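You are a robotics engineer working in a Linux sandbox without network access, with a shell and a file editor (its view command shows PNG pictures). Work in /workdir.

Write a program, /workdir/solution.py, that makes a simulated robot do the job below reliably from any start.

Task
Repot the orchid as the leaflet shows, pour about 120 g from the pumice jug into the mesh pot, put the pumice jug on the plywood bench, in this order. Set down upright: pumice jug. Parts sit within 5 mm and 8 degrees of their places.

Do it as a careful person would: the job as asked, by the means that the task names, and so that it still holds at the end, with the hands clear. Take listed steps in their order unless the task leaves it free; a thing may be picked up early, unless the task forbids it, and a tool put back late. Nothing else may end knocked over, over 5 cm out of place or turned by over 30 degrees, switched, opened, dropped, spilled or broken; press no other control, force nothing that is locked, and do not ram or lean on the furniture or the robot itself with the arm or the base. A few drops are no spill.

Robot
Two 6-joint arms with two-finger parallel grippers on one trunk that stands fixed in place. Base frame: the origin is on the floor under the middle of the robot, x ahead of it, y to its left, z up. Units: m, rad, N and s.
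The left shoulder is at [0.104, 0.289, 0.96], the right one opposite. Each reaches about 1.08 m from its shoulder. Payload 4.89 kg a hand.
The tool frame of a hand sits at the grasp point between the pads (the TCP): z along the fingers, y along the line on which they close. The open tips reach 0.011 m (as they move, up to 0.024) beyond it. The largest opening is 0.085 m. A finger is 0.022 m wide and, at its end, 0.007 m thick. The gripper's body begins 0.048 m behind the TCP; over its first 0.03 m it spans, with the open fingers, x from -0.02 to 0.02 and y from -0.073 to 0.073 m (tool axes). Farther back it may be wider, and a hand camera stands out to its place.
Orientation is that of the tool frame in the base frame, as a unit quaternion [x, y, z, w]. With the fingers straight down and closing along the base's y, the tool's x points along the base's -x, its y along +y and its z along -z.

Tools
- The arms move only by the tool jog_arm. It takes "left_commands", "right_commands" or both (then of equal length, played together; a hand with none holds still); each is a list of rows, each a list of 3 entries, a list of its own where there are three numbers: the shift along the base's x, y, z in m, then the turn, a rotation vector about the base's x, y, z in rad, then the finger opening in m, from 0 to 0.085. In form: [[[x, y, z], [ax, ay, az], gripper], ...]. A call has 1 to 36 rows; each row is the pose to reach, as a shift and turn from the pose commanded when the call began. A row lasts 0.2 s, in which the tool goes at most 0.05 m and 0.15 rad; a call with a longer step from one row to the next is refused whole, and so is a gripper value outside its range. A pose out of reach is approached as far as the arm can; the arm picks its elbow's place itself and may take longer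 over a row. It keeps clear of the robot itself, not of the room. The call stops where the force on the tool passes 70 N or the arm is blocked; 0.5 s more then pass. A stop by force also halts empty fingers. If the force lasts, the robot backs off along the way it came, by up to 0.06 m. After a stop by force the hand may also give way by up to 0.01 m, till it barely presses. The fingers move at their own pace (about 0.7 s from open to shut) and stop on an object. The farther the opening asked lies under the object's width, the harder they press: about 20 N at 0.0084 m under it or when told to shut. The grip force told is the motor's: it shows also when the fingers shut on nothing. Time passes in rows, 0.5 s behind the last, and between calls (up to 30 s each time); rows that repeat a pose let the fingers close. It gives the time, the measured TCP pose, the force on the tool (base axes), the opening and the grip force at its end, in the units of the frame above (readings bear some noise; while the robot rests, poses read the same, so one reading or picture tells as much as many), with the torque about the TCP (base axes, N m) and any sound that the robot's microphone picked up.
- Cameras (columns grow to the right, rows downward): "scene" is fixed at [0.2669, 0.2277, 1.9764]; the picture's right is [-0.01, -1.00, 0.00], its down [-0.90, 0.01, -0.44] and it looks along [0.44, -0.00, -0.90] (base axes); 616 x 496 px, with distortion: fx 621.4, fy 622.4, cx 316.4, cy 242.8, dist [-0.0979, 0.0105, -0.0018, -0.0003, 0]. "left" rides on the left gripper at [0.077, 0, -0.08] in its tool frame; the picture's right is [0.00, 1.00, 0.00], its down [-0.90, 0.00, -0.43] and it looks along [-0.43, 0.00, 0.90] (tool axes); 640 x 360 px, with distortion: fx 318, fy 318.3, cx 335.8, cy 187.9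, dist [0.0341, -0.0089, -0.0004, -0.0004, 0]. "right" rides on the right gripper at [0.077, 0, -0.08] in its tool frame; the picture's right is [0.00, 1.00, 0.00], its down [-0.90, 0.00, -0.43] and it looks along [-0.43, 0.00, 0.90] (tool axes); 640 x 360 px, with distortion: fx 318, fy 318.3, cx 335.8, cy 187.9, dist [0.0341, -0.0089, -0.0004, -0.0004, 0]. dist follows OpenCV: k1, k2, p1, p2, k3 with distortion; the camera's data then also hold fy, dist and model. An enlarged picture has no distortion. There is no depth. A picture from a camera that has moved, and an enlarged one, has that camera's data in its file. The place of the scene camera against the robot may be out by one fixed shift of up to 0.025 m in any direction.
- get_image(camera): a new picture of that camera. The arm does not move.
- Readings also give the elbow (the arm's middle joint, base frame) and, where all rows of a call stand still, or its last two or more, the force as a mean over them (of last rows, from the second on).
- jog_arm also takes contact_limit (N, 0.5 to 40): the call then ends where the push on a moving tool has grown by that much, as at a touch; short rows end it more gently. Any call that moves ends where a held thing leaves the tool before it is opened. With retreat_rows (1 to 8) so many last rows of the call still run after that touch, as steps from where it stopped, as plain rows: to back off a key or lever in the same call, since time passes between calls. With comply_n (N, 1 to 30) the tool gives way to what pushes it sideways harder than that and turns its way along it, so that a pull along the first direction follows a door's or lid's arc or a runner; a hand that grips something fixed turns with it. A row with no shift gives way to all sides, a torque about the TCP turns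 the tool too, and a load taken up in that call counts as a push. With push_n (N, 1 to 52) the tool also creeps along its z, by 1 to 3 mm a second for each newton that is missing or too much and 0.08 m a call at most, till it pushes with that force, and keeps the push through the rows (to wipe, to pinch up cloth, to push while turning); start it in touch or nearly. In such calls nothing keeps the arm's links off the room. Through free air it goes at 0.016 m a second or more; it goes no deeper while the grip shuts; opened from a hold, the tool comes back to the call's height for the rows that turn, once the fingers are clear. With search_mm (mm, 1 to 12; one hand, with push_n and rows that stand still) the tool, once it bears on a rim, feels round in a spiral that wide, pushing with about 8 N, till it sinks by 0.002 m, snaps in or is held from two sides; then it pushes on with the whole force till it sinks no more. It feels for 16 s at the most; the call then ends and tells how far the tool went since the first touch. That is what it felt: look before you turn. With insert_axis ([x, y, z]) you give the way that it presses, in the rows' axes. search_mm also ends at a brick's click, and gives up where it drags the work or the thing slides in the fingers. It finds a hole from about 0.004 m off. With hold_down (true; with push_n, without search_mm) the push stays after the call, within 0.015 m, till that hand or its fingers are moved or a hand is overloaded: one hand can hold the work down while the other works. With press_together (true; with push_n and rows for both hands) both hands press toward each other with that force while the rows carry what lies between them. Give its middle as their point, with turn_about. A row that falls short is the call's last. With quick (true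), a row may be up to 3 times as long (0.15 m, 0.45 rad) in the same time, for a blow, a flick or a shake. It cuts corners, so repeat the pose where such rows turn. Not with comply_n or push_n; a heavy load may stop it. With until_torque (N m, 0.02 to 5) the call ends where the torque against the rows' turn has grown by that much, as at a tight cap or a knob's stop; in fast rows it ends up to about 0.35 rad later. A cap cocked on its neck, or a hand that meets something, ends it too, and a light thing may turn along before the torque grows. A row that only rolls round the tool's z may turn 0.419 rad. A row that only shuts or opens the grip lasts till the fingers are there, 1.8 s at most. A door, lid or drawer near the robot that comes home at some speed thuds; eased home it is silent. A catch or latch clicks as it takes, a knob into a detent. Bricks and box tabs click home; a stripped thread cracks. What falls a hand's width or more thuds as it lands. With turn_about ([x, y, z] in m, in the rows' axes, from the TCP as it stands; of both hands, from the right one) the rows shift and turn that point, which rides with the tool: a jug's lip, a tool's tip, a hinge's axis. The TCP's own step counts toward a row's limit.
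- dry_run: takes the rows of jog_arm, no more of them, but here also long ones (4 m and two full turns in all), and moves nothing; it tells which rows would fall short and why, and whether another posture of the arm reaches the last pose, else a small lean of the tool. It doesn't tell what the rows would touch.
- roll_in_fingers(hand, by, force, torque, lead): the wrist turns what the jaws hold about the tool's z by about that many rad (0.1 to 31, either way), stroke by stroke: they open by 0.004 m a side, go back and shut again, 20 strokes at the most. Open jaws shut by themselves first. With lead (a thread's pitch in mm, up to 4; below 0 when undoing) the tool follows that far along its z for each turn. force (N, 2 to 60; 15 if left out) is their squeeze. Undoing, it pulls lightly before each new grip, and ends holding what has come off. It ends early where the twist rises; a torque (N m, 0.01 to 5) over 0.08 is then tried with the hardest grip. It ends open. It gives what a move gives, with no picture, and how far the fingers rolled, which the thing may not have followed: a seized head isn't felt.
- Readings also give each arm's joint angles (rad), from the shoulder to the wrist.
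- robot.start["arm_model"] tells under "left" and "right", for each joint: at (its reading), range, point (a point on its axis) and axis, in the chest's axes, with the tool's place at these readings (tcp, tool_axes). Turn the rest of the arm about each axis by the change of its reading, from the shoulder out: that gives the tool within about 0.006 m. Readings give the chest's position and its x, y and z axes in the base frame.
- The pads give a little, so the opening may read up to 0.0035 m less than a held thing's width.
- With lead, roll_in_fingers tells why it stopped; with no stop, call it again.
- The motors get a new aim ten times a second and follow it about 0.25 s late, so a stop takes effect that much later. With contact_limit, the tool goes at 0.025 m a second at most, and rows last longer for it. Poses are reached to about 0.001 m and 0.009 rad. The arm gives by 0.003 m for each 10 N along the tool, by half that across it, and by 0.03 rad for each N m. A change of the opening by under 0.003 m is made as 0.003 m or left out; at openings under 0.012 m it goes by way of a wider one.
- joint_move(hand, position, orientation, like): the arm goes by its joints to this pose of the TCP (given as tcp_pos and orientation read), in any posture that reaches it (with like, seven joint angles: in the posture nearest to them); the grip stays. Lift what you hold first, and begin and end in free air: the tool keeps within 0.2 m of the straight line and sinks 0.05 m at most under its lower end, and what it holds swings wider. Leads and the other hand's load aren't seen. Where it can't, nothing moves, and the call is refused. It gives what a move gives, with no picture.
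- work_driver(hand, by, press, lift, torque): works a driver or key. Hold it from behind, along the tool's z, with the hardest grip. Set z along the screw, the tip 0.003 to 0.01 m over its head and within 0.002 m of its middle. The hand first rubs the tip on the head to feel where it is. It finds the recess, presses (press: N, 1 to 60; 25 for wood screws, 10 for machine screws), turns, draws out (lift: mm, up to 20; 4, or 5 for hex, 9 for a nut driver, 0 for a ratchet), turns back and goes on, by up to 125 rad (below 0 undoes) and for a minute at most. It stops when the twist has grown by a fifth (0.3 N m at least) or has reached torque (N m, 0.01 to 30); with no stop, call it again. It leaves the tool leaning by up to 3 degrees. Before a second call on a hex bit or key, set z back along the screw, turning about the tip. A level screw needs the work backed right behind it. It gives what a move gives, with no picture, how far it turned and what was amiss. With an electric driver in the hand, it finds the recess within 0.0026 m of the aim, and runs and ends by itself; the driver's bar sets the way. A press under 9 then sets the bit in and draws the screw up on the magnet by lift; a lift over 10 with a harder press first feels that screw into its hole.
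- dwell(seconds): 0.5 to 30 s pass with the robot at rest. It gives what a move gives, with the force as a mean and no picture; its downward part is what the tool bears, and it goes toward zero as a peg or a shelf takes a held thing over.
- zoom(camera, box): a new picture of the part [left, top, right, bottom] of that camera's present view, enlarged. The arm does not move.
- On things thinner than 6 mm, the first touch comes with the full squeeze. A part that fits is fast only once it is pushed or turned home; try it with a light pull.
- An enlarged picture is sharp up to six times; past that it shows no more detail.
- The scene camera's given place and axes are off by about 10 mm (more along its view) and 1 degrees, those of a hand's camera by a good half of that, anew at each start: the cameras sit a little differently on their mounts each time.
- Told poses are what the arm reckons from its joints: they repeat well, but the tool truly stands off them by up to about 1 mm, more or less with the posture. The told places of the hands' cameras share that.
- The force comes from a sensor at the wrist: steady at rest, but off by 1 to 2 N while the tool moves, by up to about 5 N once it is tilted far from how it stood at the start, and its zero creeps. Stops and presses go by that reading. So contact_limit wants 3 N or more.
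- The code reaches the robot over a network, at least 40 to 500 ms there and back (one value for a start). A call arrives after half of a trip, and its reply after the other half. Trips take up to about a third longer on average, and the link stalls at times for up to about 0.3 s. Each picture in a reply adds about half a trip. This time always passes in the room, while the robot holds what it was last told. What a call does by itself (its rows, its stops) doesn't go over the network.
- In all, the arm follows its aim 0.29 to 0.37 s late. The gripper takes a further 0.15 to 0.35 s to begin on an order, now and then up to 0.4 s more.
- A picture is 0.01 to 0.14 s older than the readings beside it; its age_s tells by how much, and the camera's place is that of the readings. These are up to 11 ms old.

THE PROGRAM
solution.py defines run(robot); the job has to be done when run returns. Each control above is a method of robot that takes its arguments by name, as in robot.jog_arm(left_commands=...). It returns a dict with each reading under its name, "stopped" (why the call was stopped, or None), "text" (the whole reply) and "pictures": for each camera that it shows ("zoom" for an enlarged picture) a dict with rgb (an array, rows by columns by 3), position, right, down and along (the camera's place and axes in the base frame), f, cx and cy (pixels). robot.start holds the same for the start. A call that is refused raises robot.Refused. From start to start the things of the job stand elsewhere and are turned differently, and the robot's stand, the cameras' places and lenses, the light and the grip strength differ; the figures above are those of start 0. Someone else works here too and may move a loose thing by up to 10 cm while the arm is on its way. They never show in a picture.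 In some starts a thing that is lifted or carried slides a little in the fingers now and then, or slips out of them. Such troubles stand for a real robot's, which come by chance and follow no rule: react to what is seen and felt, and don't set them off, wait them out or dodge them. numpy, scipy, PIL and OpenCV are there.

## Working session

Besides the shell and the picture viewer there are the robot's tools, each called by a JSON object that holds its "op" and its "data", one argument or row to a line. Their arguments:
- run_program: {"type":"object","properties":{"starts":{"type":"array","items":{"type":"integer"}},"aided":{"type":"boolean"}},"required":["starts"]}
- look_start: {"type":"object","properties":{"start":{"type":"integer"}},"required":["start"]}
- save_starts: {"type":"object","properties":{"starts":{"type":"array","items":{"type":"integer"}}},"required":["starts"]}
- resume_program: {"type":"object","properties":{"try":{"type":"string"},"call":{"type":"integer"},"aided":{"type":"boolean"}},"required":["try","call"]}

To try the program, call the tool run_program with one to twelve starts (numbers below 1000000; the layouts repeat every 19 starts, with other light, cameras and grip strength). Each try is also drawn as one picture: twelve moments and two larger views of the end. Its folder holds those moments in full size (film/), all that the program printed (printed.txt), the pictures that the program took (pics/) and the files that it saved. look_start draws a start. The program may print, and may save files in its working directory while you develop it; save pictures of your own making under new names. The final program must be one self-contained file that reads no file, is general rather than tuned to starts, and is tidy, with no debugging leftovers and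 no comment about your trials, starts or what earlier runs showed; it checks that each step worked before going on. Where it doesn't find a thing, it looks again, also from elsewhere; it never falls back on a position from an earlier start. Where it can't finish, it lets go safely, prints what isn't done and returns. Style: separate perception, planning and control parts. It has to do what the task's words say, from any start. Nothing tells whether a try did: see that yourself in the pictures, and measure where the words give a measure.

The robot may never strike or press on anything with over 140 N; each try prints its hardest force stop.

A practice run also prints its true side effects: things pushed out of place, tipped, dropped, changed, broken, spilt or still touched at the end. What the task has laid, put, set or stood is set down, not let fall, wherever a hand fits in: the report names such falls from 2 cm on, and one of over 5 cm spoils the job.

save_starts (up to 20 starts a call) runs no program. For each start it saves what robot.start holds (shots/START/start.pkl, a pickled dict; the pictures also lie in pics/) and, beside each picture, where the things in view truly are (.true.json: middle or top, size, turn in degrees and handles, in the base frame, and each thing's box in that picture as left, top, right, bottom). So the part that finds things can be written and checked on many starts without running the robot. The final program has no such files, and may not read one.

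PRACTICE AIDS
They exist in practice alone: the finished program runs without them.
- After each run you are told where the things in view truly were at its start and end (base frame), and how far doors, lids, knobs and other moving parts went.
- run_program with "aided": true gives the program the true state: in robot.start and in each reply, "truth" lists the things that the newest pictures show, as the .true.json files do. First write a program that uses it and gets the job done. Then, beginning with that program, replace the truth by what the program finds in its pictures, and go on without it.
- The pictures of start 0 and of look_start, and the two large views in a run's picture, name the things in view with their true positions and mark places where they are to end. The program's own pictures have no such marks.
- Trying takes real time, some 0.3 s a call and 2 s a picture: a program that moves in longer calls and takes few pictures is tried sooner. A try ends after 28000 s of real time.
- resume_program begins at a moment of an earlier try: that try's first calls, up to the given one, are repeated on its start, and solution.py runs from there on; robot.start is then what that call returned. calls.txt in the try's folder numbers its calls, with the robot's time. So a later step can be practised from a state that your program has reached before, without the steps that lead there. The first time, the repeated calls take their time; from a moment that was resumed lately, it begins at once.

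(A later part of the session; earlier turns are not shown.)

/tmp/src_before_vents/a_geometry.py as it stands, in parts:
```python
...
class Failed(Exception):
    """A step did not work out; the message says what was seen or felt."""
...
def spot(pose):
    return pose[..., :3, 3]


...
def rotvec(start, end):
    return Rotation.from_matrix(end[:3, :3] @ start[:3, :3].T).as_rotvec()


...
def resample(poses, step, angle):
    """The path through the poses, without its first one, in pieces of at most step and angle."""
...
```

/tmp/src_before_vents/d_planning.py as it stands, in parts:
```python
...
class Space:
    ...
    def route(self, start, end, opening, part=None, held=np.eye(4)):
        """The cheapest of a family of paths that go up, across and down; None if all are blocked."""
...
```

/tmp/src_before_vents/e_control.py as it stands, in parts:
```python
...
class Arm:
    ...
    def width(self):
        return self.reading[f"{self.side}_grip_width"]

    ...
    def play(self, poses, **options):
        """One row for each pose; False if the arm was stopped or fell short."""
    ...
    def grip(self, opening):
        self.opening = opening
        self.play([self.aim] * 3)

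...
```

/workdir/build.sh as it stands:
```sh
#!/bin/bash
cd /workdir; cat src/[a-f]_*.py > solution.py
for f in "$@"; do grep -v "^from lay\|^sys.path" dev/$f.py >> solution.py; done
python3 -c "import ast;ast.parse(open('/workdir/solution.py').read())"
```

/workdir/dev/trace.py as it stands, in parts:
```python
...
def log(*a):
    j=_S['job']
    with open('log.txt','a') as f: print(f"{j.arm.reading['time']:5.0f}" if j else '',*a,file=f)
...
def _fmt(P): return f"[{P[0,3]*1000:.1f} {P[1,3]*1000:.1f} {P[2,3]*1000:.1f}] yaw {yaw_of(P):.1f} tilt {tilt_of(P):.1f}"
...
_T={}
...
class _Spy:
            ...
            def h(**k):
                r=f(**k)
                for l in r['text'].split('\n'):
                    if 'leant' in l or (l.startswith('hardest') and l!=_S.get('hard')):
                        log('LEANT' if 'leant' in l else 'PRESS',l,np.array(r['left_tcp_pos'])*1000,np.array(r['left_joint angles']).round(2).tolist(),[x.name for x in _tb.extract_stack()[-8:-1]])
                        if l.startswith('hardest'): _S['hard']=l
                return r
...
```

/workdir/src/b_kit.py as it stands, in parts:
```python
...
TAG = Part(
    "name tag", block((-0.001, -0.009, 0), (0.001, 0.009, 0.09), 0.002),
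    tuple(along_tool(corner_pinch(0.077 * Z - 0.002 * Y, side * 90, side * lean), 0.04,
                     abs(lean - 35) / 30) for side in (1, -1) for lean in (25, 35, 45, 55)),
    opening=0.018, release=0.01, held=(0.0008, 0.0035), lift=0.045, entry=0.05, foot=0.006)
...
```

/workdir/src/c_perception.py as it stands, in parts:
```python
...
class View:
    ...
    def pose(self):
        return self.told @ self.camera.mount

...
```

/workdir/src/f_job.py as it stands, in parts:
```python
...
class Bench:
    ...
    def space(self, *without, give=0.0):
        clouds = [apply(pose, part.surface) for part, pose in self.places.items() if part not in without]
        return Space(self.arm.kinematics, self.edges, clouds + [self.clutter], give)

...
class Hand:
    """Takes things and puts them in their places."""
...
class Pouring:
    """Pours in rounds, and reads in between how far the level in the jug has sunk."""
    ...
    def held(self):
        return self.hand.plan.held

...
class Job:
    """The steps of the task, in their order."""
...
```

```bash
cd /workdir/runs; grep -l "While placing the \(name tag\|gauge\|cane\): the arm did not" */printed.txt | tr '\n' ' '; echo; grep -n -A12 "took cane" 092_start324/log.txt | cut -c1-170 | head -24; echo; grep -A14 "took gauge" 090_start300/log.txt | cut -c1-170 | head -30; sed -n 70,120p ../dev/trace.py | cut -c1-220; cat ../dev/resume.py ../dev/mkstate.py | cut -c1-220; ls ../dev/x_*
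```

```text
043_start123/printed.txt 061_start236/printed.txt 078_start274/printed.txt 085_start272/printed.txt 090_start300/printed.txt 092_start324/printed.txt 
35:  435   took cane w 0.0067 F 20.1 tool [639.0 446.1 989.4] yaw -175.9 tilt 178.0
36-  438 MISHAP the arm did not get through (stopped in row 11 (left hand): the held thing left the tool; the commanded pose is now the measured one) | w 0.0 [776.6 445.7
37-  456 MISSED cane [634.6 451.0 745.7] yaw 4.0 tilt 2.0 su 0.29 0.33 0.26
38-  466 MISSED cane [634.6 451.0 745.7] yaw 4.0 tilt 2.0 su 0.33 0.33 0.26
39-  502 search cane [839.8 300.6 745.6] yaw 4.0 tilt 2.8 su 0.31
40-  528 MISSED cane [839.8 300.6 745.6] yaw 4.0 tilt 2.8 su 0.33 0.38 0.26 SEAT [ 14.2  38.6 -86.4] 3.5 19.2 False
41-  547 search fallen cane [724.5 448.0 744.6] yaw 82.9 tilt 90.6 su 0.71
42-  584 look cane [922.5 426.3 744.9] yaw 173.6 tilt 90.5 su 0.75
43-  584 GIVE 0.004 cane
44:  633   took cane w 0.0067 F 20.9 tool [815.2 438.1 811.7] yaw -6.3 tilt 159.5
45-  664   lowered cane feels 2 [0.4 0.3 0.8] tilt 0
46-  682 look cane [635.4 451.3 746.9] yaw 6.0 tilt 0.1 su 0.82
47:  696   took cane w 0.0067 F 21.0 tool [635.3 451.8 990.8] yaw -173.9 tilt 180.0
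48-  714   lowered cane feels 2 [-0.5 -0.2  0.5] tilt 0
49-  734 look cane [825.7 261.8 828.5] yaw 0.5 tilt 0.1 su 0.82 0.81 0.87 0.63 SEAT [ 0.1  0.  -3.2] 0.4 0.64 True
50-  751 look gauge [634.8 401.0 746.0] yaw -0.0 tilt 0.2 su 0.92
51-  766   took gauge w 0.0118 F 13.5 tool [619.0 401.4 883.7] yaw 179.8 tilt 154.8
52-  783   lowered gauge feels 2 [0.4 0.1 0.4] tilt 0
53-  799 look gauge [757.1 222.2 832.4] yaw 0.0 tilt 0.3 su 0.81 0.79 0.79 0.68 SEAT [-0.5  0.6  0.1] -0.1 0.16 True
54-  811 look name tag [634.4 351.3 745.1] yaw 178.6 tilt 1.1 su 1.00
55-  830   took name tag w 0.0019 F 15.0 tool [635.5 330.3 880.2] yaw -91.8 tilt 145.2
56-  846   lowered name tag feels 2 [-0.5 -0.6 -2.1] tilt 0
57-  862 look name tag [755.3 305.2 841.5] yaw 119.4 tilt 0.7 su 0.89 0.80 0.98 0.71 SEAT [ 2.   0.3 -0.7] 1.3 0.41 True
58-  868 look pumice jug [617.2 0.7 740.3] yaw -81.3 tilt 0.0 su 0.79

  634   took gauge w 0.0119 F 34.0 tool [668.6 400.9 884.0] yaw 178.7 tilt 154.6
  636 MISHAP the arm did not get through (stopped in row 10 (left hand): the held thing left the tool; the commanded pose is now the measured one) | w 0.0043 [670.1 332.2
  654 MISSED gauge [686.2 400.1 746.1] yaw 14.0 tilt 0.7 su 0.54 0.56 0.29
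  664 MISSED gauge [686.2 400.1 746.1] yaw 14.0 tilt 0.7 su 0.47 0.57 0.32
  705 search gauge [800.1 513.3 746.1] yaw 6.0 tilt 1.1 su 0.49
  728 MISSED gauge [800.1 513.3 746.1] yaw 6.0 tilt 1.1 su 0.29 0.24 0.30
  752 search fallen gauge [610.0 291.3 750.8] yaw 153.6 tilt 93.4 su 0.44
  777 look gauge [642.7 370.5 745.9] yaw 67.2 tilt 89.6 su 0.81
  798   took gauge w 0.0119 F 24.0 tool [608.1 287.9 810.3] yaw 67.4 tilt 125.6
  802 MISHAP the arm did not get through (stopped in row 14 (left hand): the held thing left the tool; the commanded pose is now the measured one) | w 0.0036 [635.9 329.0
  833 look gauge [608.1 370.5 745.8] yaw 129.0 tilt 89.2 su 0.80
  869   took gauge w 0.0116 F 22.8 tool [626.3 347.1 811.0] yaw -50.9 tilt 154.2
  893   lowered gauge feels 2 [-0.4 -0.3  0.5] tilt 89
  920 look gauge [695.8 150.4 745.9] yaw -22.9 tilt 89.9 su 0.84
  941   took gauge w 0.0116 F 22.0 tool [609.6 186.6 806.5] yaw 156.8 tilt 115.1
  962   lowered gauge feels 2 [-0.  -0.   0.7] tilt 0
  979 look gauge [685.7 400.3 746.2] yaw 0.0 tilt 0.1 su 0.94
  997   took gauge w 0.0116 F 20.5 tool [669.5 400.5 884.2] yaw 180.0 tilt 154.8
 1015   lowered gauge feels 2 [ 0.2  0.1 -0.4] tilt 0
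 1031 look gauge [809.3 219.5 832.5] yaw 14.0 tilt 0.2 su 0.86 0.86 0.86 0.71 SEAT [-0.3 -0.2  0.3] -1.3 0.12 True
 1044 look name tag [685.2 350.3 745.1] yaw 178.5 tilt 0.9 su 0.94
 1064   took name tag w 0.002 F 27.2 tool [686.0 330.3 880.7] yaw -92.2 tilt 145.3
 1081   lowered name tag feels 2 [-0.3  0.3 -1.5] tilt 0
 1098 look name tag [807.1 301.5 842.6] yaw 124.6 tilt 0.3 su 0.90 0.88 0.89 0.69 SEAT [0.2 0.3 0.2] 6.2 0.11 True
 1104 look pumice jug [691.4 -37.0 740.7] yaw -158.0 tilt 0.0 su 0.79
 1122   took pumice jug w 0.004 F 31.1 tool [675.7 -75.0 888.4] yaw 156.9 tilt 179.1
 1129   lowered pumice jug feels 1 [ 0.4 -0.9  6.5] tilt 0
 1142 look pumice jug [677.6 -62.3 740.2] yaw 168.6 tilt 0.0 su 0.83
 1160   took pumice jug w 0.0109 F 33.8 tool [613.1 -49.4 866.7] yaw -5.6 tilt 89.9
 1163    jug slid [11.7 -0.6] swing 13.8 su 0.69 tilt 13.8 LOOSE
    _save('level','jug',views,jugs=jugs); _V.clear(); r=_pl(views,jugs); _S['level']=r; return r
_fh=Hand.free
def _free(j):
    import sys; log('MISHAP',sys.exc_info()[1],'| w',j.arm.width(),_fmt(j.arm.pose()),j.arm.reading['stopped']); _fh(j)
Hand.free=_free

_T={}
_NAMES={RISER:'pot riser',MESH:'mesh pot',CONE:'air cone',ORCHID:'potbound orchid',CANE:'green cane',GAUGE:'water level gauge',TAG:'yellow name tag',JUG:'pumice jug',COVER:'glazed cover pot'}
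def _true(part):
    t=_T.get(_NAMES[part])
    if t is None: return None
    c=np.array(t['centre']); c[2]=t['foot_top_z'][0]; y=t['yaw']
    if part==JUG: c=c-0.019*toward(y)
    if part==ORCHID: c=c+0.0043*toward(y)-0.004*Z
    if part in (MESH,COVER): y+=90
    if part==TAG: y-=90
    return at(c,y)
class _Spy:
    def __init__(s,r): s._r=r
    def __getattr__(s,n):
        f=getattr(s._r,n)
        if n=='jog_arm':
            def h(**k):
                r=f(**k)
                for l in r['text'].split('\n'):
                    if 'leant' in l or (l.startswith('hardest') and l!=_S.get('hard')):
                        log('LEANT' if 'leant' in l else 'PRESS',l,np.array(r['left_tcp_pos'])*1000,np.array(r['left_joint angles']).round(2).tolist(),[x.name for x in _tb.extract_stack()[-8:-1]])
                        if l.startswith('hardest'): _S['hard']=l
                return r
            return h
        if n not in ('zoom','get_image'): return f
        def g(**k):
            r=f(**k); _T.update({t['name']:t for t in r.get('truth') or []}); return r
        return g
def _tl(r,b,p,**k):
    P=_true(p)
    if P is not None and (b.fallen(p) or _T[_NAMES[p]]['tilt']>12):
        t=_T[_NAMES[p]]; log('    TRUE',p.name,'mid err',(apply(b.places[p],(p.surface.min(0)+p.surface.max(0))/2)-t['centre'])*1000,'tilt',t['tilt'],'at',(t['centre']-spot(b.places[COVER]))*1000)
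    elif P is not None:
        M=b.places[p]; m=apply(M,0.1*Z)-0.1*Z if p==CANE else spot(M)
        log('    TRUE',p.name,'meas-true',(m-spot(P))*1000,round(wrap(yaw_of(M)-yaw_of(P),p.period),1),'tilt',_T[_NAMES[p]]['tilt'])
_hook(Bench,'measure',_tl)
_run=run
def run(robot):
    _T.update({t['name']:t for t in robot.start.get('truth') or []})
    _run(_Spy(robot))

_ch=Hand.choose
def _choose(h,thing,offers):
    gs=[]
    def o(space):

def shot(robot,name,P,half,cam='scene'):
    c=robot.get_image(camera=cam)['pictures'][cam]
    d=np.array(P)-c['position']; z=d@c['along']; x=c['cx']+c['f']*(d@c['right'])/z; y=c['cy']+c['f']*(d@c['down'])/z
    H,W=c['rgb'].shape[:2]; hh=min(max(half*c['f']/z,H/12),H/2); hw=hh*W/H; x=np.clip(x,hw,W-hw); y=np.clip(y,hh,H-hh)
    cv2.imwrite(name+'.png',robot.zoom(camera=cam,box=[int(x-hw),int(y-hh),int(x+hw),int(y+hh)])['pictures']['zoom']['rgb'][...,::-1])
def resumed(robot):
    if 'arm_model' not in robot.start: robot.start['arm_model']=ARM_MODEL
    for side in ('left','right'):
        if side not in robot.start['pictures']: robot.start['pictures'][side]=robot.get_image(camera=side)['pictures'][side]
    job=Job(robot)
    if robot.start['left_finger_force']>5: job.arm.opening=0.0
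    else: job.arm.opening=min(0.085,robot.start['left_grip_width'])
    return job
def look_pose(P, eye, up):
    al=np.array(P,float)-eye; al/=np.linalg.norm(al); dn=-np.array(up,float); dn-=al*(dn@al); dn/=np.linalg.norm(dn); rt=np.cross(dn,al)
    a=np.radians(25.6); M=np.column_stack([[0,1,0],[-np.cos(a),0,-np.sin(a)],[-np.sin(a),0,np.cos(a)]])
    T=np.eye(4); T[:3,:3]=np.column_stack([rt,dn,al])@M.T; T[:3,3]=np.array(eye)-T[:3,:3]@[0.077,0,-0.08]; return T
ARM_MODEL={'left': {'at': [0.01257, 0.13736, 0.0, 1.43169, 1.56853, 1.57045, 0.01292], 'range': [[-2.96706, 2.96706], [-1.65806, 1.95477], [0.0, 0.0], [0.03491, 2.86234], [-1.15192, 4.76475], [-2.96706, 2.96706], [-3.054
"""mkstate.py RUN/pickle-glob : writes dev/state.py with what the program knew then"""
import sys,glob,pickle,numpy as np
f=sorted(glob.glob('/workdir/runs/'+sys.argv[1]))[0]; d=pickle.load(open(f,'rb')); run=f.rsplit('/',1)[0]
c=pickle.load(open(glob.glob(run+'/d003_calib*')[0],'rb'))['clutter']
_,i=np.unique(np.round(c/0.006),axis=0,return_index=True); c=c[i]
homes={}
for g in sorted(glob.glob(run+'/*_near_*')):
    if g>f: break
    e=pickle.load(open(g,'rb')); homes.setdefault(e['name'],e['places'][e['name']].round(5).tolist())
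S=dict(places={k:v.round(6).tolist() for k,v in d['places'].items()},homes=homes,edges=d['edges'].tolist(),mount=d['mount'].tolist(),wood=list(map(float,d['wood'])),clutter=c.round(3).tolist())
open('/workdir/dev/state.py','w').write('STATE='+repr(S)+'''
def restored(robot):
    job=resumed(robot); b=job.bench; P={p.name:p for p in (COVER,OLD_POT,HOLDER,RISER,MESH,CONE,ORCHID,CANE,GAUGE,TAG,JUG)}
    b.places={P[k]:np.array(v) for k,v in STATE['places'].items()}; b.homes={P[k]:np.array(v) for k,v in STATE['homes'].items()}
    b.edges,b.clutter=np.array(STATE['edges']),np.array(STATE['clutter']); job.arm.camera.mount=np.array(STATE['mount']); job.arm.camera.wood=np.array(STATE['wood'])
    return job
''')
../dev/x_drop.py
../dev/x_dry.py
../dev/x_fall.py
../dev/x_grip.py
../dev/x_land.py
../dev/x_lay.py
../dev/x_orc.py
../dev/x_peek.py
../dev/x_pour.py
../dev/x_reseat.py
../dev/x_survey.py
../dev/x_tagoff.py
../dev/x_torque.py
```

```bash
cd /workdir/dev; cat x_fall.py; echo ------; cat x_land.py; echo -----; cat x_lay.py; echo ----; cat t_orc.py | head -30; cd ../runs; ls -d 05[4-9]_* | tr '\n' ' '; for r in 043_start123 061_start236 078_start274 085_start272; do grep -h "^While" $r/printed.txt | head -1 | cut -c1-60; done
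```

```text
def run(robot):
    _T.update({t['name']:t for t in robot.start.get('truth') or []}); rng=_rng(robot)
    robot=_Spy(robot); job=Job(robot); b=job.bench; h=job.hand; arm=job.arm
    job.watcher.follow([WATCHING]); arm.follow(OVERVIEW[:1]); b.survey(); res=[]
    for part in SEATS:
        if part in WHICH: DROPS[part]=rng.uniform(*WHICH[part])
        for k in range(3):
            try: h.install(part); res.append(part.name+f' ok{k}'); break
            except Failed as f: h.free()
        else:
            res.append(part.name+' FAILED')
            if part==MESH: break
    print(res)
WHICH={ORCHID:(0.42,0.55),GAUGE:(0.2,0.5)}
------

def run(robot):
    _T.update({t['name']:t for t in robot.start.get('truth') or []}); rng=_rng(robot)
    robot=_Spy(robot); job=Job(robot); b=job.bench; h=job.hand; arm=job.arm
    job.watcher.follow([WATCHING]); arm.follow(OVERVIEW[:1]); b.survey()
    def look(part):
        if _true(part) is None: b.overview(OVERVIEW[:3])
        robot.get_image(camera='left'); b.places[part]=_true(part)
    b.still_there=lambda p:True; h.check_grip=lambda:None
    mesh=rng.random()<0.5; gone=[]
    for part in SEATS:
        look(part)
        try:
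            if part!=RISER and (part!=MESH or mesh) or mesh: DROPS[part]=rng.random()
            h.take(part,lambda:[[(b.seat(part),0)]]); h.put()
        except Failed as f:
            h.free(); gone.append(part)
            P=b.places[part]; b.places[part]=at((3,0,0))
        if part==MESH:
            if mesh: keep=b.seat(MESH); b.seat=lambda p:keep@SEATS[p][1]
    _V.clear(); _T.clear(); views=[]
    for pose in OVERVIEW: arm.travel([pose]); views.append(arm.picture())
    _flush('lying','all',true=dict(_T))
    for part in gone:
        t=_T.get(_NAMES[part])
        log('LIES',part.name,t and (np.round((np.array(t['centre'])-spot(b.places[COVER]))*1000),t['yaw'],t['tilt'],t['foot_top_z']))
        if not t: continue
        c=np.array(t['centre']); pts=c+block(-np.array(t['size']).max()/2*np.array([1,1,0.3]),np.array(t['size']).max()/2*np.array([1,1,0.3]),0.02); used=[]
        for hd in (30,-40):
            try: b.reach(viewpoints(b.space(),b.space(),arm.lens,c,0.33 if part in (ORCHID,CANE) else 0.26,hd,22,0,used))
            except Failed: continue
            used.append(spot(arm.picture(pts).pose))
        _flush('close',part.name,true=dict(_T))
-----

DROPS={}
_carry=Hand.carry
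def _laying(h,tool):
    part=h.plan.part
    if part not in DROPS: return _carry(h,tool)
    rng=DROPS.pop(part); arm=h.arm; b=h.bench; sp=b.space(part); pl=free_places(sp,part,b.places[COVER])
    for _ in range(60):
        p=pl[rng.integers(len(pl))][0]; d=rng.uniform(0,360)
        if p[0]<b.edges[0]+0.11: continue
        P=at(p+(0.02+0.5*np.percentile(norm(part.surface[:,:2],axis=1),75))*Z)@turn(toward(d),{'mesh pot':50,'air cone':75}.get(part.name,35))@at((0,0,0),yaw_of(b.places[part]))
        L=P@inv(P); tip=p+part.height*1.05*toward(d-90)
        if sp.gaps(line(p,tip,0.01)+0.02*Z,0.0,bench=False)<0.029 or tip[0]<b.edges[0]+0.02: continue
        T=P@inv(h.plan.held)
        if not np.isfinite(sp.price(T[None,None],part.opening,0.01)[0]): continue
        try: _carry(h,T)
        except Failed: continue
        arm.grip(part.opening); arm.follow([at(-0.06*T[:3,2])@T],0.02); arm.grip(part.squeeze)
        log('DROPPED',part.name,_fmt(P)); raise Failed('dropped on purpose')
    log('no place to lay',part.name); return _carry(h,tool)
Hand.carry=_laying
def run(robot):
    _T.update({t['name']:t for t in robot.start.get('truth') or []}); rng=np.random.default_rng(int(robot.start['pictures']['scene']['rgb'][::7,::7].sum()))
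    robot=_Spy(robot); job=Job(robot); b=job.bench; h=job.hand; arm=job.arm
    job.watcher.follow([WATCHING]); arm.follow(OVERVIEW[:1]); b.survey(); res=[]
    for part in SEATS:
        if part in WHICH: DROPS[part]=rng
        for k in range(3):
            try: h.install(part); res.append(part.name+f' ok{k}'); break
            except Failed as f: h.free()
        else:
            res.append(part.name+' FAILED')
            if part==MESH: break
    print(res)
WHICH=(CONE,ORCHID,GAUGE,TAG)
----
from t_cover import *
runs={}
for r in sorted(glob.glob('/workdir/runs/*_start*')):
    if glob.glob(r+'/d003_calib*') and glob.glob(r+'/*look_pumicejug*') and r[14:17] not in ('054','055','056','057'): runs[int(r.split('start')[1])%19]=r
if __name__=='__main__':
  for k,r in sorted(runs.items()):
    j,b,part=world(sorted(glob.glob(r+'/*look_orchid*'))[0][14:]); out=[]
    for lift,entry in ((0.085,0.11),(0.105,0.135)):
        c=j.hand.choose(replace(ORCHID,lift=lift,entry=entry),[(b.seat(ORCHID),0)],0)
        if c: p=c[0]; out.append(np.array([tilt_of(T@p.held) for T in (p.lift[0],p.lift[-1],p.entry[0],p.entry[-1])]+[180-tilt_of(inv(p.held))]))
        else: out.append('X')
    print(k,spot(b.places[ORCHID])*1000,*out)
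054_start0 054_start11 054_start15 054_start2 054_start4 054_start7 054_start9 055_start1 055_start3 055_start5 055_start8 056_start1 056_start12 056_start14 056_start3 056_start5 056_start8 057_start0 057_start4 057_start6 057_start7 058_start209 058_start212 058_start213 058_start215 058_start216 058_start218 059_start176 059_start207 059_start216 059_start219 059_start220 059_start224 While placing the name tag: the arm did not get through (sto
While placing the cane: the arm did not get through (stopped
While placing the orchid: the mesh pot does not sit in its p
While placing the gauge: the arm did not get through (stoppe
```

```bash
cd /workdir/dev; sed -n 120,140p trace.py | cut -c1-250; cat > x_tag.py <<'E'

DROPS={}
_carry=Hand.carry
def _dropping(h,tool):
    part=h.plan.part
    if part not in DROPS: return _carry(h,tool)
    u=DROPS.pop(part); arm=h.arm; held=h.plan.held
    way=h.bench.space(part).route(arm.aim,tool,arm.width()+0.002,part,held)
    rows=resample([arm.aim,*way[::2],way[-1]],0.04,4.8); k=max(0,min(len(rows)-1,int(u*len(rows)))-3)
    if k>6: arm.play(rows[:k-6]); rows=rows[k-6:]; k=6
    rows=rows[:k+4]; op=[arm.opening]*k+[part.held[1]+0.012]*4
    arm.reading=arm.robot.jog_arm(left_commands=[[(spot(P)-spot(arm.aim)).tolist(),rotvec(arm.aim,P).tolist(),o] for P,o in zip(rows,op)])
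    arm.aim=arm.pose(); arm.opening=op[-1]; arm.grip(op[-1]); arm.grip(part.squeeze)
    log('DROPPED',part.name,round(u,2),_fmt(arm.pose()@held)); raise Failed('dropped on purpose')
Hand.carry=_dropping
def run(robot):
    rng=np.random.default_rng(int(robot.start['pictures']['scene']['rgb'][::7,::7].sum()))
    _T.update({t['name']:t for t in robot.start.get('truth') or []})
    DROPS[TAG]=rng.uniform(0.15,0.85)
    Pouring.pour=Pouring.put_jug_down=Pouring.align_watcher=lambda p:None
    print(Job(_Spy(robot)).run())
E
cd ..; ./build.sh trace x_tag
```

```text
    def o(space):
        gs.append(space.give); return offers(space)
    r=_ch(h,thing,o)
    if gs[-1]: log('GIVE',gs[-1],thing.name)
    return r
Hand.choose=_choose

_cc=Bench.check_cover
def _check_cover(b):
    k=b.places[COVER]; _cc(b)
    if b.places[COVER] is not k: log('COVER MOVED',(spot(b.places[COVER])-spot(k))*1000)
Bench.check_cover=_check_cover
```

{"op": "run_program", "data": {
  "starts": [1,2,4,7,9,13,15,18],
  "aided": true
}}

```text
start 1: the program ran to its end; ended at 1186 s after 307 calls; force stops 0; side effects: none; picture: runs/093_start1/film.png
truly, at the start (base frame, m): pot riser middle [0.619, 0.126, 0.75], turned -97.0 degrees; mesh pot middle [0.782, 0.061, 0.793], turned 93.0 degrees; air cone middle [0.621, 0.257, 0.764], turned -49.0 degrees; potbound orchid middle [0.742, 0.499, 0.869], turned -90.0 degrees; green cane middle [0.638, 0.448, 0.846], turned -90.0 degrees; water level gauge middle [0.635, 0.401, 0.791], turned -90.0 degrees; yellow name tag middle [0.636, 0.351, 0.791], turned -90.0 degrees; pumice jug middle [0.62, -0.018, 0.803], turned -82.0 degrees; plywood bench top [0.86, -0.079, 0.74], turned -90.0 degrees; green riser middle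 [0.65, -0.206, 0.807], turned -90.0 degrees; red riser middle [0.65, -0.154, 0.784], turned -90.0 degrees; outgrown clear pot middle [0.742, 0.494, 0.776], turned -90.0 degrees; blue riser middle [0.65, -0.258, 0.799], turned -90.0 degrees; glazed cover pot middle [0.78, 0.261, 0.798], turned -90.0 degrees
truly, at the end (base frame, m): mesh pot middle [0.78, 0.26, 0.821], turned -91.0 degrees; potbound orchid middle [0.78, 0.263, 0.902], turned -91.0 degrees; green cane middle [0.829, 0.259, 0.932], turned -85.0 degrees; water level gauge middle [0.758, 0.22, 0.877], turned -90.0 degrees; yellow name tag middle [0.758, 0.304, 0.887], turned 27.0 degrees; pumice jug middle [0.62, -0.018, 0.803], turned -82.0 degrees; plywood bench top [0.86, -0.079, 0.74], turned -90.0 degrees; yellow riser middle [0.65, -0.31, 0.792], turned -90.0 degrees; pressure gauge middle [0.65, -0.362, 0.771], turned -90.0 degrees; blue riser middle [0.65, -0.258, 0.799], turned -90.0 degrees; nozzle strainer middle [0.65, -0.439, 0.759], turned -90.0 degrees; nozzle strainer middle [0.65, -0.484, 0.759], turned -90.0 degrees; green riser middle [0.65, -0.206, 0.807], turned -90.0 degrees
While placing the name tag: dropped on purpose.
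While placing the name tag: the arm did not get through (stopped in row 31 (left hand): the held thing left the tool; the commanded pose is now the measured one).
[]

start 2: the program ran to its end; ended at 966 s after 268 calls; force stops 0; side effects: none; picture: runs/093_start2/film.png
truly, at the start (base frame, m): pot riser middle [0.613, 0.027, 0.75], turned -88.0 degrees; mesh pot middle [0.849, -0.107, 0.793], turned -166.0 degrees; air cone middle [0.916, 0.288, 0.764], turned 63.0 degrees; potbound orchid middle [0.735, 0.388, 0.869], turned -103.0 degrees; green cane middle [0.638, 0.348, 0.846], turned -90.0 degrees; water level gauge middle [0.635, 0.301, 0.791], turned -90.0 degrees; yellow name tag middle [0.636, 0.251, 0.791], turned -90.0 degrees; pumice jug middle [0.636, -0.101, 0.803], turned 180.0 degrees; plywood bench top [0.86, -0.179, 0.74], turned -90.0 degrees; outgrown clear pot middle [0.734, 0.384, 0.776], turned -103.0 degrees; glazed cover pot middle [0.78, 0.161, 0.798], turned -90.0 degrees; green riser middle [0.65, -0.306, 0.807], turned -90.0 degrees; red riser middle [0.65, -0.254, 0.784], turned -90.0 degrees
truly, at the end (base frame, m): mesh pot middle [0.78, 0.161, 0.821], turned -90.0 degrees; potbound orchid middle [0.78, 0.164, 0.902], turned -90.0 degrees; green cane middle [0.824, 0.161, 0.932], turned -97.0 degrees; water level gauge middle [0.759, 0.121, 0.877], turned -90.0 degrees; yellow name tag middle [0.651, 0.204, 0.741], turned -80.0 degrees; pumice jug middle [0.636, -0.101, 0.803], turned 180.0 degrees; plywood bench top [0.86, -0.179, 0.74], turned -90.0 degrees; blue riser middle [0.65, -0.358, 0.799], turned -90.0 degrees; yellow riser middle [0.65, -0.41, 0.792], turned -90.0 degrees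; green riser middle [0.65, -0.306, 0.807], turned -90.0 degrees; pressure gauge middle [0.65, -0.462, 0.771], turned -90.0 degrees; red riser middle [0.65, -0.254, 0.784], turned -90.0 degrees
While placing the name tag: dropped on purpose.
While placing the name tag: the fingers met something on their way to the name tag.
While placing the name tag: the fingers met something on their way to the name tag.
While placing the name tag: the fingers met something on their way to the name tag.
While placing the name tag: the fingers met something on their way to the name tag.
While placing the name tag: the fingers met something on their way to the name tag.
['placing the name tag', 'pouring the pumice', 'setting the jug down']

start 4: the program ran to its end; ended at 1197 s after 285 calls; force stops 0; side effects: none; picture: runs/093_start4/film.png
truly, at the start (base frame, m): pot riser middle [0.561, 0.068, 0.75], turned 163.0 degrees; mesh pot middle [0.761, 0.061, 0.793], turned -107.0 degrees; air cone middle [0.599, 0.194, 0.764], turned -157.0 degrees; potbound orchid middle [0.767, 0.494, 0.869], turned -96.0 degrees; green cane middle [0.588, 0.449, 0.846], turned -90.0 degrees; water level gauge middle [0.585, 0.401, 0.791], turned -90.0 degrees; yellow name tag middle [0.586, 0.351, 0.791], turned -90.0 degrees; pumice jug middle [0.575, -0.068, 0.803], turned 173.0 degrees; plywood bench top [0.81, -0.079, 0.74], turned -90.0 degrees; green riser middle [0.6, -0.206, 0.807], turned -90.0 degrees; red riser middle [0.6, -0.154, 0.784], turned -90.0 degrees; blue riser middle [0.6, -0.258, 0.799], turned -90.0 degrees; yellow riser middle [0.6, -0.31, 0.792], turned -90.0 degrees
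truly, at the end (base frame, m): mesh pot middle [0.743, 0.253, 0.821], turned -95.0 degrees; potbound orchid middle [0.743, 0.258, 0.902], turned -95.0 degrees; green cane middle [0.793, 0.248, 0.932], turned -100.0 degrees; water level gauge middle [0.719, 0.216, 0.877], turned -96.0 degrees; yellow name tag middle [0.649, 0.263, 0.741], turned -172.0 degrees; pumice jug middle [0.575, -0.068, 0.803], turned 173.0 degrees; plywood bench top [0.81, -0.079, 0.74], turned -90.0 degrees; yellow riser middle [0.6, -0.31, 0.792], turned -90.0 degrees; pressure gauge middle [0.6, -0.362, 0.771], turned -90.0 degrees; blue riser middle [0.6, -0.258, 0.799], turned -90.0 degrees; nozzle strainer middle [0.6, -0.439, 0.759], turned -90.0 degrees; nozzle strainer middle [0.6, -0.484, 0.759], turned -90.0 degrees; green riser middle [0.6, -0.206, 0.807], turned -90.0 degrees; nozzle strainer middle [0.6, -0.529, 0.759], turned -90.0 degrees
While placing the name tag: dropped on purpose.
While placing the name tag: there is no way to move the name tag.
While placing the name tag: there is no way to move the name tag.
While placing the name tag: the fingers met something on their way to the name tag.
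While placing the name tag: the name tag is not in the hand.
While placing the name tag: there is no way to move the name tag.
['placing the name tag', 'pouring the pumice', 'setting the jug down']

start 7: the program ran to its end; ended at 1035 s after 281 calls; force stops 0; side effects: none; picture: runs/093_start7/film.png
truly, at the start (base frame, m): pot riser middle [0.528, 0.074, 0.75], turned -95.0 degrees; mesh pot middle [0.685, -0.109, 0.793], turned -75.0 degrees; air cone middle [0.626, 0.027, 0.764], turned -89.0 degrees; potbound orchid middle [0.733, 0.372, 0.869], turned -122.0 degrees; green cane middle [0.538, 0.349, 0.846], turned -90.0 degrees; water level gauge middle [0.535, 0.301, 0.791], turned -90.0 degrees; yellow name tag middle [0.536, 0.251, 0.791], turned -90.0 degrees; pumice jug middle [0.454, -0.132, 0.803], turned -119.0 degrees; plywood bench top [0.76, -0.179, 0.74], turned -90.0 degrees; glazed cover pot middle [0.68, 0.161, 0.798], turned -90.0 degrees; outgrown clear pot middle [0.731, 0.368, 0.776], turned -122.0 degrees; green riser middle [0.55, -0.306, 0.807], turned -90.0 degrees; red riser middle [0.55, -0.254, 0.784], turned -90.0 degrees
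truly, at the end (base frame, m): mesh pot middle [0.69, 0.161, 0.821], turned -91.0 degrees; potbound orchid middle [0.69, 0.165, 0.902], turned -91.0 degrees; green cane middle [0.737, 0.16, 0.932], turned -83.0 degrees; water level gauge middle [0.668, 0.121, 0.877], turned -73.0 degrees; yellow name tag middle [0.652, 0.207, 0.896], turned -142.0 degrees; pumice jug middle [0.454, -0.132, 0.803], turned -119.0 degrees; plywood bench top [0.76, -0.179, 0.74], turned -90.0 degrees; blue riser middle [0.55, -0.358, 0.799], turned -90.0 degrees; yellow riser middle [0.55, -0.41, 0.792], turned -90.0 degrees; green riser middle [0.55, -0.306, 0.807], turned -90.0 degrees; pressure gauge middle [0.55, -0.462, 0.771], turned -90.0 degrees; red riser middle [0.55, -0.254, 0.784], turned -90.0 degrees
While placing the name tag: dropped on purpose.
While placing the name tag: the name tag is not in the hand.
While placing the name tag: the name tag is not in the hand.
While placing the name tag: the name tag is not in the hand.
While placing the name tag: there is no way to move the name tag.
While placing the name tag: there is no way to move the name tag.
['placing the name tag', 'pouring the pumice', 'setting the jug down']

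start 9: the program ran to its end; ended at 836 s after 230 calls; force stops 0; side effects: none; picture: runs/093_start9/film.png
truly, at the start (base frame, m): pot riser middle [0.504, 0.096, 0.75], turned -126.0 degrees; mesh pot middle [0.7, -0.133, 0.793], turned 71.0 degrees; air cone middle [0.461, 0.234, 0.764], turned 88.0 degrees; potbound orchid middle [0.724, 0.372, 0.869], turned -97.0 degrees; green cane middle [0.538, 0.349, 0.846], turned -90.0 degrees; water level gauge middle [0.535, 0.301, 0.791], turned -90.0 degrees; yellow name tag middle [0.536, 0.251, 0.791], turned -90.0 degrees; pumice jug middle [0.511, -0.156, 0.803], turned 167.0 degrees; green riser middle [0.55, -0.306, 0.807], turned -90.0 degrees; red riser middle [0.55, -0.254, 0.784], turned -90.0 degrees; blue riser middle [0.55, -0.358, 0.799], turned -90.0 degrees; outgrown clear pot middle [0.724, 0.368, 0.776], turned -97.0 degrees; yellow mist nozzle middle [0.68, -0.244, 0.755], turned -90.0 degrees; yellow riser middle [0.55, -0.41, 0.792], turned -90.0 degrees; green mist nozzle middle [0.68, -0.299, 0.755], turned -90.0 degrees
truly, at the end (base frame, m): mesh pot middle [0.679, 0.161, 0.821], turned -90.0 degrees; air cone middle [0.679, 0.161, 0.796], turned 88.0 degrees; potbound orchid middle [0.68, 0.164, 0.902], turned -91.0 degrees; green cane middle [0.729, 0.163, 0.932], turned -96.0 degrees; water level gauge middle [0.658, 0.121, 0.877], turned -90.0 degrees; yellow name tag middle [0.657, 0.203, 0.887], turned 28.0 degrees; pumice jug middle [0.511, -0.156, 0.803], turned 167.0 degrees; plywood bench top [0.76, -0.179, 0.74], turned -90.0 degrees; blue riser middle [0.55, -0.358, 0.799], turned -90.0 degrees; yellow riser middle [0.55, -0.41, 0.792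], turned -90.0 degrees; green riser middle [0.55, -0.306, 0.807], turned -90.0 degrees; pressure gauge middle [0.55, -0.462, 0.771], turned -90.0 degrees; red riser middle [0.55, -0.254, 0.784], turned -90.0 degrees; glazed cover pot middle [0.68, 0.161, 0.798], turned -90.0 degrees
While placing the name tag: dropped on purpose.
[]

start 13: the program ran to its end; ended at 922 s after 273 calls; force stops 0; side effects: none; picture: runs/093_start13/film.png
truly, at the start (base frame, m): pot riser middle [0.585, 0.079, 0.75], turned -85.0 degrees; mesh pot middle [0.805, -0.102, 0.793], turned 19.0 degrees; air cone middle [0.659, 0.185, 0.764], turned -51.0 degrees; potbound orchid middle [0.836, 0.354, 0.869], turned -75.0 degrees; green cane middle [0.638, 0.349, 0.846], turned -90.0 degrees; water level gauge middle [0.635, 0.301, 0.791], turned -90.0 degrees; yellow name tag middle [0.636, 0.251, 0.791], turned -90.0 degrees; pumice jug middle [0.617, -0.147, 0.803], turned -13.0 degrees; plywood bench top [0.86, -0.179, 0.74], turned -90.0 degrees
truly, at the end (base frame, m): mesh pot middle [0.781, 0.161, 0.821], turned -90.0 degrees; air cone middle [0.78, 0.16, 0.796], turned -134.0 degrees; potbound orchid middle [0.779, 0.164, 0.902], turned -90.0 degrees; green cane middle [0.827, 0.16, 0.932], turned -90.0 degrees; water level gauge middle [0.759, 0.121, 0.877], turned -90.0 degrees; yellow name tag middle [0.759, 0.203, 0.887], turned 28.0 degrees; pumice jug middle [0.617, -0.147, 0.803], turned -13.0 degrees; plywood bench top [0.86, -0.179, 0.74], turned -90.0 degrees; blue riser middle [0.65, -0.358, 0.799], turned -90.0 degrees; yellow riser middle [0.65, -0.41, 0.792], turned -90.0 degrees; green riser middle [0.65, -0.306,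 0.807], turned -90.0 degrees; pressure gauge middle [0.65, -0.462, 0.771], turned -90.0 degrees; red riser middle [0.65, -0.254, 0.784], turned -90.0 degrees
While placing the name tag: dropped on purpose.
[]

start 15: the program ran to its end; ended at 645 s after 191 calls; force stops 0; side effects: none; picture: runs/093_start15/film.png
truly, at the start (base frame, m): pot riser middle [0.677, 0.228, 0.75], turned -95.0 degrees; mesh pot middle [0.846, 0.064, 0.793], turned 105.0 degrees; air cone middle [0.741, 0.429, 0.764], turned 47.0 degrees; potbound orchid middle [0.834, 0.5, 0.869], turned -99.0 degrees; green cane middle [0.688, 0.448, 0.846], turned -90.0 degrees; water level gauge middle [0.685, 0.401, 0.791], turned -90.0 degrees; yellow name tag middle [0.686, 0.351, 0.791], turned -90.0 degrees; pumice jug middle [0.676, -0.045, 0.803], turned -150.0 degrees; plywood bench top [0.91, -0.079, 0.74], turned -90.0 degrees
truly, at the end (base frame, m): mesh pot middle [0.83, 0.261, 0.821], turned -90.0 degrees; air cone middle [0.829, 0.261, 0.796], turned 133.0 degrees; potbound orchid middle [0.831, 0.265, 0.902], turned -90.0 degrees; green cane middle [0.874, 0.261, 0.932], turned -99.0 degrees; water level gauge middle [0.809, 0.221, 0.877], turned -90.0 degrees; yellow name tag middle [0.808, 0.302, 0.887], turned -152.0 degrees; pumice jug middle [0.676, -0.045, 0.803], turned -150.0 degrees; plywood bench top [0.91, -0.079, 0.74], turned -90.0 degrees; yellow riser middle [0.7, -0.31, 0.792], turned -90.0 degrees; pressure gauge middle [0.7, -0.362, 0.771], turned -90.0 degrees; blue riser middle [0.7, -0.258, 0.799], turned -90.0 degrees; nozzle strainer middle [0.7, -0.439, 0.759], turned -90.0 degrees
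While placing the name tag: dropped on purpose.
[]

start 18: the program ran to its end; ended at 817 s after 230 calls; force stops 0; side effects: none; picture: runs/093_start18/film.png
truly, at the start (base frame, m): pot riser middle [0.719, 0.075, 0.75], turned -176.0 degrees; mesh pot middle [0.958, -0.054, 0.793], turned -156.0 degrees; air cone middle [0.659, 0.375, 0.764], turned -28.0 degrees; potbound orchid middle [0.83, 0.377, 0.869], turned -71.0 degrees; green cane middle [0.738, 0.348, 0.846], turned -90.0 degrees; water level gauge middle [0.735, 0.301, 0.791], turned -90.0 degrees; yellow name tag middle [0.736, 0.251, 0.791], turned -90.0 degrees; pumice jug middle [0.779, -0.057, 0.803], turned 88.0 degrees; plywood bench top [0.96, -0.179, 0.74], turned -90.0 degrees
truly, at the end (base frame, m): mesh pot middle [0.88, 0.162, 0.821], turned -90.0 degrees; potbound orchid middle [0.88, 0.166, 0.902], turned -90.0 degrees; green cane middle [0.925, 0.164, 0.932], turned -90.0 degrees; water level gauge middle [0.858, 0.122, 0.877], turned -89.0 degrees; yellow name tag middle [0.856, 0.204, 0.887], turned 28.0 degrees; pumice jug middle [0.779, -0.057, 0.803], turned 88.0 degrees; plywood bench top [0.96, -0.179, 0.74], turned -90.0 degrees; blue riser middle [0.75, -0.358, 0.799], turned -90.0 degrees; yellow riser middle [0.75, -0.41, 0.792], turned -90.0 degrees; green riser middle [0.75, -0.306, 0.807], turned -90.0 degrees; pressure gauge middle [0.75, -0.462, 0.771], turned -90.0 degrees
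While placing the name tag: dropped on purpose.
[]
```

```bash
cd /workdir/runs; for s in 2 4 7 1; do echo "== $s"; sed -n '/DROPPED/,$p' 093_start$s/log.txt | grep -v "MISSED\|search" | cut -c1-200 | head -26; done
```

```text
== 2
  588 DROPPED name tag 0.8 [736.6 212.6 891.9] yaw 127.4 tilt 2.7
  588 MISHAP dropped on purpose | w 0.0 [723.3 202.8 983.1] yaw -142.6 tilt 147.7 None
  605     TRUE name tag mid err [-15.7  47.5  48.8] tilt 90 at [-129.2   42.2    1.9]
  616     TRUE name tag mid err [-15.7  47.5  48.8] tilt 90 at [-129.2   42.2    1.9]
  679     TRUE name tag mid err [12.3 61.6 49. ] tilt 90 at [-129.2   42.2    1.9]
  732 look name tag [695.3 212.3 740.2] yaw 115.8 tilt 89.9 su 0.93
  732     TRUE name tag mid err [-0.   0.7 -0.7] tilt 90 at [-129.2   42.2    1.9]
  752 MISHAP the fingers met something on their way to the name tag | w 0.0305 [611.4 198.0 817.3] yaw 9.4 tilt 144.2 None
  781 look name tag [695.3 212.6 740.2] yaw 100.3 tilt 90.0 su 0.86
  781     TRUE name tag mid err [-0.   1.  -0.7] tilt 90 at [-129.2   42.2    1.9]
  802 MISHAP the fingers met something on their way to the name tag | w 0.03 [611.5 197.7 816.4] yaw 9.2 tilt 143.9 None
  831 look name tag [695.4 212.4 740.4] yaw 88.2 tilt 90.1 su 0.90
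  831     TRUE name tag mid err [ 0.   0.8 -0.7] tilt 90 at [-129.2   42.2    1.9]
  851 MISHAP the fingers met something on their way to the name tag | w 0.0295 [611.1 197.7 816.5] yaw 9.0 tilt 144.1 None
  881 look name tag [695.4 212.3 740.4] yaw -88.0 tilt 90.1 su 0.92
  881     TRUE name tag mid err [ 0.   0.7 -0.7] tilt 90 at [-129.2   42.2    1.9]
  902 MISHAP the fingers met something on their way to the name tag | w 0.0295 [611.9 198.3 816.6] yaw 9.4 tilt 143.8 None
  931 look name tag [695.3 212.5 740.2] yaw 108.3 tilt 89.9 su 0.89
  931     TRUE name tag mid err [-0.   0.9 -0.7] tilt 90 at [-129.2   42.2    1.9]
  951 MISHAP the fingers met something on their way to the name tag | w 0.03 [612.4 197.6 817.9] yaw 9.1 tilt 144.1 None
== 4
  559 DROPPED name tag 0.56 [646.7 327.6 891.7] yaw 148.7 tilt 4.9
  559 MISHAP dropped on purpose | w 0.0 [640.9 315.8 983.5] yaw -121.7 tilt 149.8 None
  574     TRUE name tag mid err [-59.8  88.9  48.9] tilt 90 at [-84.5   1.5   1.4]
  584     TRUE name tag mid err [-59.8  88.9  48.9] tilt 90 at [-84.5   1.5   1.4]
  642     TRUE name tag mid err [-44.3 220.7  49.6] tilt 90 at [-84.5   1.5   1.4]
  712     TRUE name tag mid err [ 0.2 -0.4  0.7] tilt 90 at [-84.5   1.5   1.4]
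  770     TRUE name tag mid err [-22.4  70.4  49.5] tilt 90 at [-84.5   1.5   1.4]
  844 look name tag [637.1 305.8 741.1] yaw -168.5 tilt 90.0 su 0.69
  844     TRUE name tag mid err [ 0.5 -0.3  0.1] tilt 90 at [-84.5   1.5   1.4]
  844 MISHAP there is no way to move the name tag | w 0.0853 [619.4 267.2 858.3] yaw 167.0 tilt 175.8 None
  910 look name tag [636.7 305.7 741.1] yaw 14.1 tilt 89.9 su 0.69
  910     TRUE name tag mid err [-0.1 -0.3  0.2] tilt 90 at [-84.5   1.5   1.4]
  910 MISHAP there is no way to move the name tag | w 0.0853 [619.2 267.9 858.2] yaw 167.0 tilt 175.6 None
  975 look name tag [636.8 305.6 741.1] yaw -168.9 tilt 90.0 su 0.71
  975     TRUE name tag mid err [ 0.1 -0.4  0.1] tilt 90 at [-84.5   1.5   1.4]
  975 GIVE 0.01 name tag
 1015 MISHAP the fingers met something on their way to the name tag | w 0.0304 [641.1 297.9 817.4] yaw 102.8 tilt 165.0 None
 1072 look name tag [637.2 305.7 740.8] yaw 15.3 tilt 90.1 su 0.94
 1072     TRUE name tag mid err [ 0.4 -0.3 -0.2] tilt 90 at [-84.5   1.5   1.4]
 1072 GIVE 0.01 name tag
 1117 MISHAP the name tag is not in the hand | w 0.0111 [639.1 297.9 767.5] yaw -78.7 tilt 165.4 None
 1163 look name tag [642.9 306.9 740.8] yaw 38.0 tilt 89.3 su 0.72
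 1163     TRUE name tag mid err [ 0.1 -0.6  0.3] tilt 90 at [-81.5   2.5   1.4]
 1163 MISHAP there is no way to move the name tag | w 0.0853 [618.9 267.6 856.9] yaw 166.7 tilt 175.6 None
== 7
  589 DROPPED name tag 0.25 [548.1 245.5 891.2] yaw 172.1 tilt 2.6
  589 MISHAP dropped on purpose | w 0.0 [548.2 227.9 982.2] yaw -98.9 tilt 147.1 None
  608     TRUE name tag mid err [-64.8  13.3  48.7] tilt 90 at [-79.2  76.5   1.6]
  619     TRUE name tag mid err [-64.8  13.3  48.7] tilt 90 at [-79.2  76.5   1.6]
  682     TRUE name tag mid err [-26.8  -2.5  49.3] tilt 90 at [-79.2  76.5   1.6]
  731 look name tag [560.3 258.7 740.6] yaw 72.0 tilt 90.1 su 0.83
  731     TRUE name tag mid err [ 0.3  0.  -0.5] tilt 90 at [-79.2  76.5   1.6]
  753 MISHAP the name tag is not in the hand | w 0.0032 [589.6 242.5 810.2] yaw 152.7 tilt 165.1 stopped in row 8 (left hand): the held thing left the tool; the commanded pose is now the measured one
  781 look name tag [609.6 253.8 741.8] yaw 129.1 tilt 90.7 su 0.85
  781     TRUE name tag mid err [-0.2 -0.4  0.3] tilt 90 at [-93.2  54.5   1.6]
  802 MISHAP the name tag is not in the hand | w 0.0102 [565.6 180.7 767.3] yaw -123.6 tilt 143.2 stopped in row 3 (left hand): the held thing left the tool; the commanded pose is now the measured one
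  832 look name tag [610.9 254.1 740.6] yaw -39.7 tilt 89.9 su 0.69
  832     TRUE name tag mid err [-1.1  0.3 -0.3] tilt 90 at [-93.2  55.5   1.6]
  854 MISHAP the name tag is not in the hand | w 0.0102 [561.4 184.7 767.4] yaw -124.1 tilt 144.0 stopped in row 3 (left hand): the held thing left the tool; the commanded pose is now the measured one
  884 look name tag [617.4 252.6 740.4] yaw -53.4 tilt 89.8 su 0.69
  884     TRUE name tag mid err [-0.6 -0.  -0.5] tilt 90 at [-84.2  52.5   1.6]
  884 GIVE 0.01 name tag
  930   took name tag w 0.0179 F 36.5 tool [582.1 193.5 810.5] yaw -120.4 tilt 144.2
  959   lowered name tag feels 4 [-1.5 -1.  16.9] tilt 0
  980 look name tag [656.9 203.5 838.9] yaw -38.8 tilt 6.9 su 0.66 0.83 0.78 0.67 SEAT [ 4.5  8.5 -3.5] -156.0 2.98 False
  980     TRUE name tag meas-true [  4.9  -3.5 -12.1] -166.8 tilt 7
  980 MISHAP there is no way to move the name tag | w 0.0851 [602.2 242.1 1020.6] yaw 145.2 tilt 165.7 None
 1018 look name tag [657.6 200.3 840.5] yaw -72.6 tilt 7.8 su 0.57 0.85 0.78 0.72 SEAT [ 1.9 10.4 -1.3] 170.4 2.98 False
 1018     TRUE name tag meas-true [  5.6  -6.7 -10.5] 159.4 tilt 7
 1018 MISHAP there is no way to move the name tag | w 0.0851 [598.9 244.7 1017.4] yaw 145.3 tilt 165.8 None
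== 1
  670 DROPPED name tag 0.4 [678.4 335.6 892.5] yaw 157.9 tilt 4.7
  670 MISHAP dropped on purpose | w 0.0 [674.9 322.4 984.2] yaw -112.7 tilt 149.5 None
  690     TRUE name tag mid err [-35.9  86.4  49.1] tilt 90 at [-108.     3.9    1.2]
  702     TRUE name tag mid err [-35.9  86.4  49.1] tilt 90 at [-108.     3.9    1.2]
  768     TRUE name tag mid err [104.8 220.3  49.3] tilt 90 at [-108.     3.9    1.2]
  822 look name tag [680.0 309.4 740.9] yaw -121.3 tilt 88.1 su 0.71
  822     TRUE name tag mid err [-0.2  0.2  1.4] tilt 90 at [-108.     3.9    1.2]
  863   took name tag w 0.018 F 21.9 tool [665.0 226.3 811.0] yaw 79.1 tilt 145.8
  878 MISHAP the arm did not get through (stopped in row 31 (left hand): the held thing left the tool; the commanded pose is now the measured one) | w 0.0109 [613.0 350.8 880.4] yaw 179.4 tilt 126.1 s
  906     TRUE name tag mid err [ -47.2 -111.8    1.4] tilt 90 at [-61.  115.9   1.2]
  935     TRUE name tag mid err [ -47.2 -111.8    1.4] tilt 90 at [-61.  115.9   1.2]
 1001     TRUE name tag mid err [-10.3 -42.1  49.6] tilt 90 at [-61.  115.9   1.2]
 1059 look name tag [706.8 333.8 740.9] yaw -30.9 tilt 89.8 su 1.00
 1059     TRUE name tag mid err [0.3 0.  0.1] tilt 90 at [-61.  115.9   1.2]
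 1085   took name tag w 0.018 F 21.9 tool [725.1 395.9 811.3] yaw -105.6 tilt 154.3
 1104   lowered name tag feels 2 [-0.4 -0.4  2. ] tilt 0
 1124 look name tag [634.6 352.3 745.2] yaw 178.7 tilt 1.4 su 1.00
 1124     TRUE name tag meas-true [-1.4  0.3 -0.8] 179.7 tilt 2
 1145   took name tag w 0.002 F 16.1 tool [636.8 332.3 880.2] yaw -92.4 tilt 145.4
 1162   lowered name tag feels 2 [ 0.7  0.7 -1.5] tilt 1
 1180 look name tag [758.2 304.6 842.1] yaw 117.7 tilt 0.6 su 0.88 0.88 0.88 0.76 SEAT [ 1.3 -0.7  0.1] 0.3 0.31 True
 1180     TRUE name tag meas-true [0.2 0.6 0.1] -179.3 tilt 0
```

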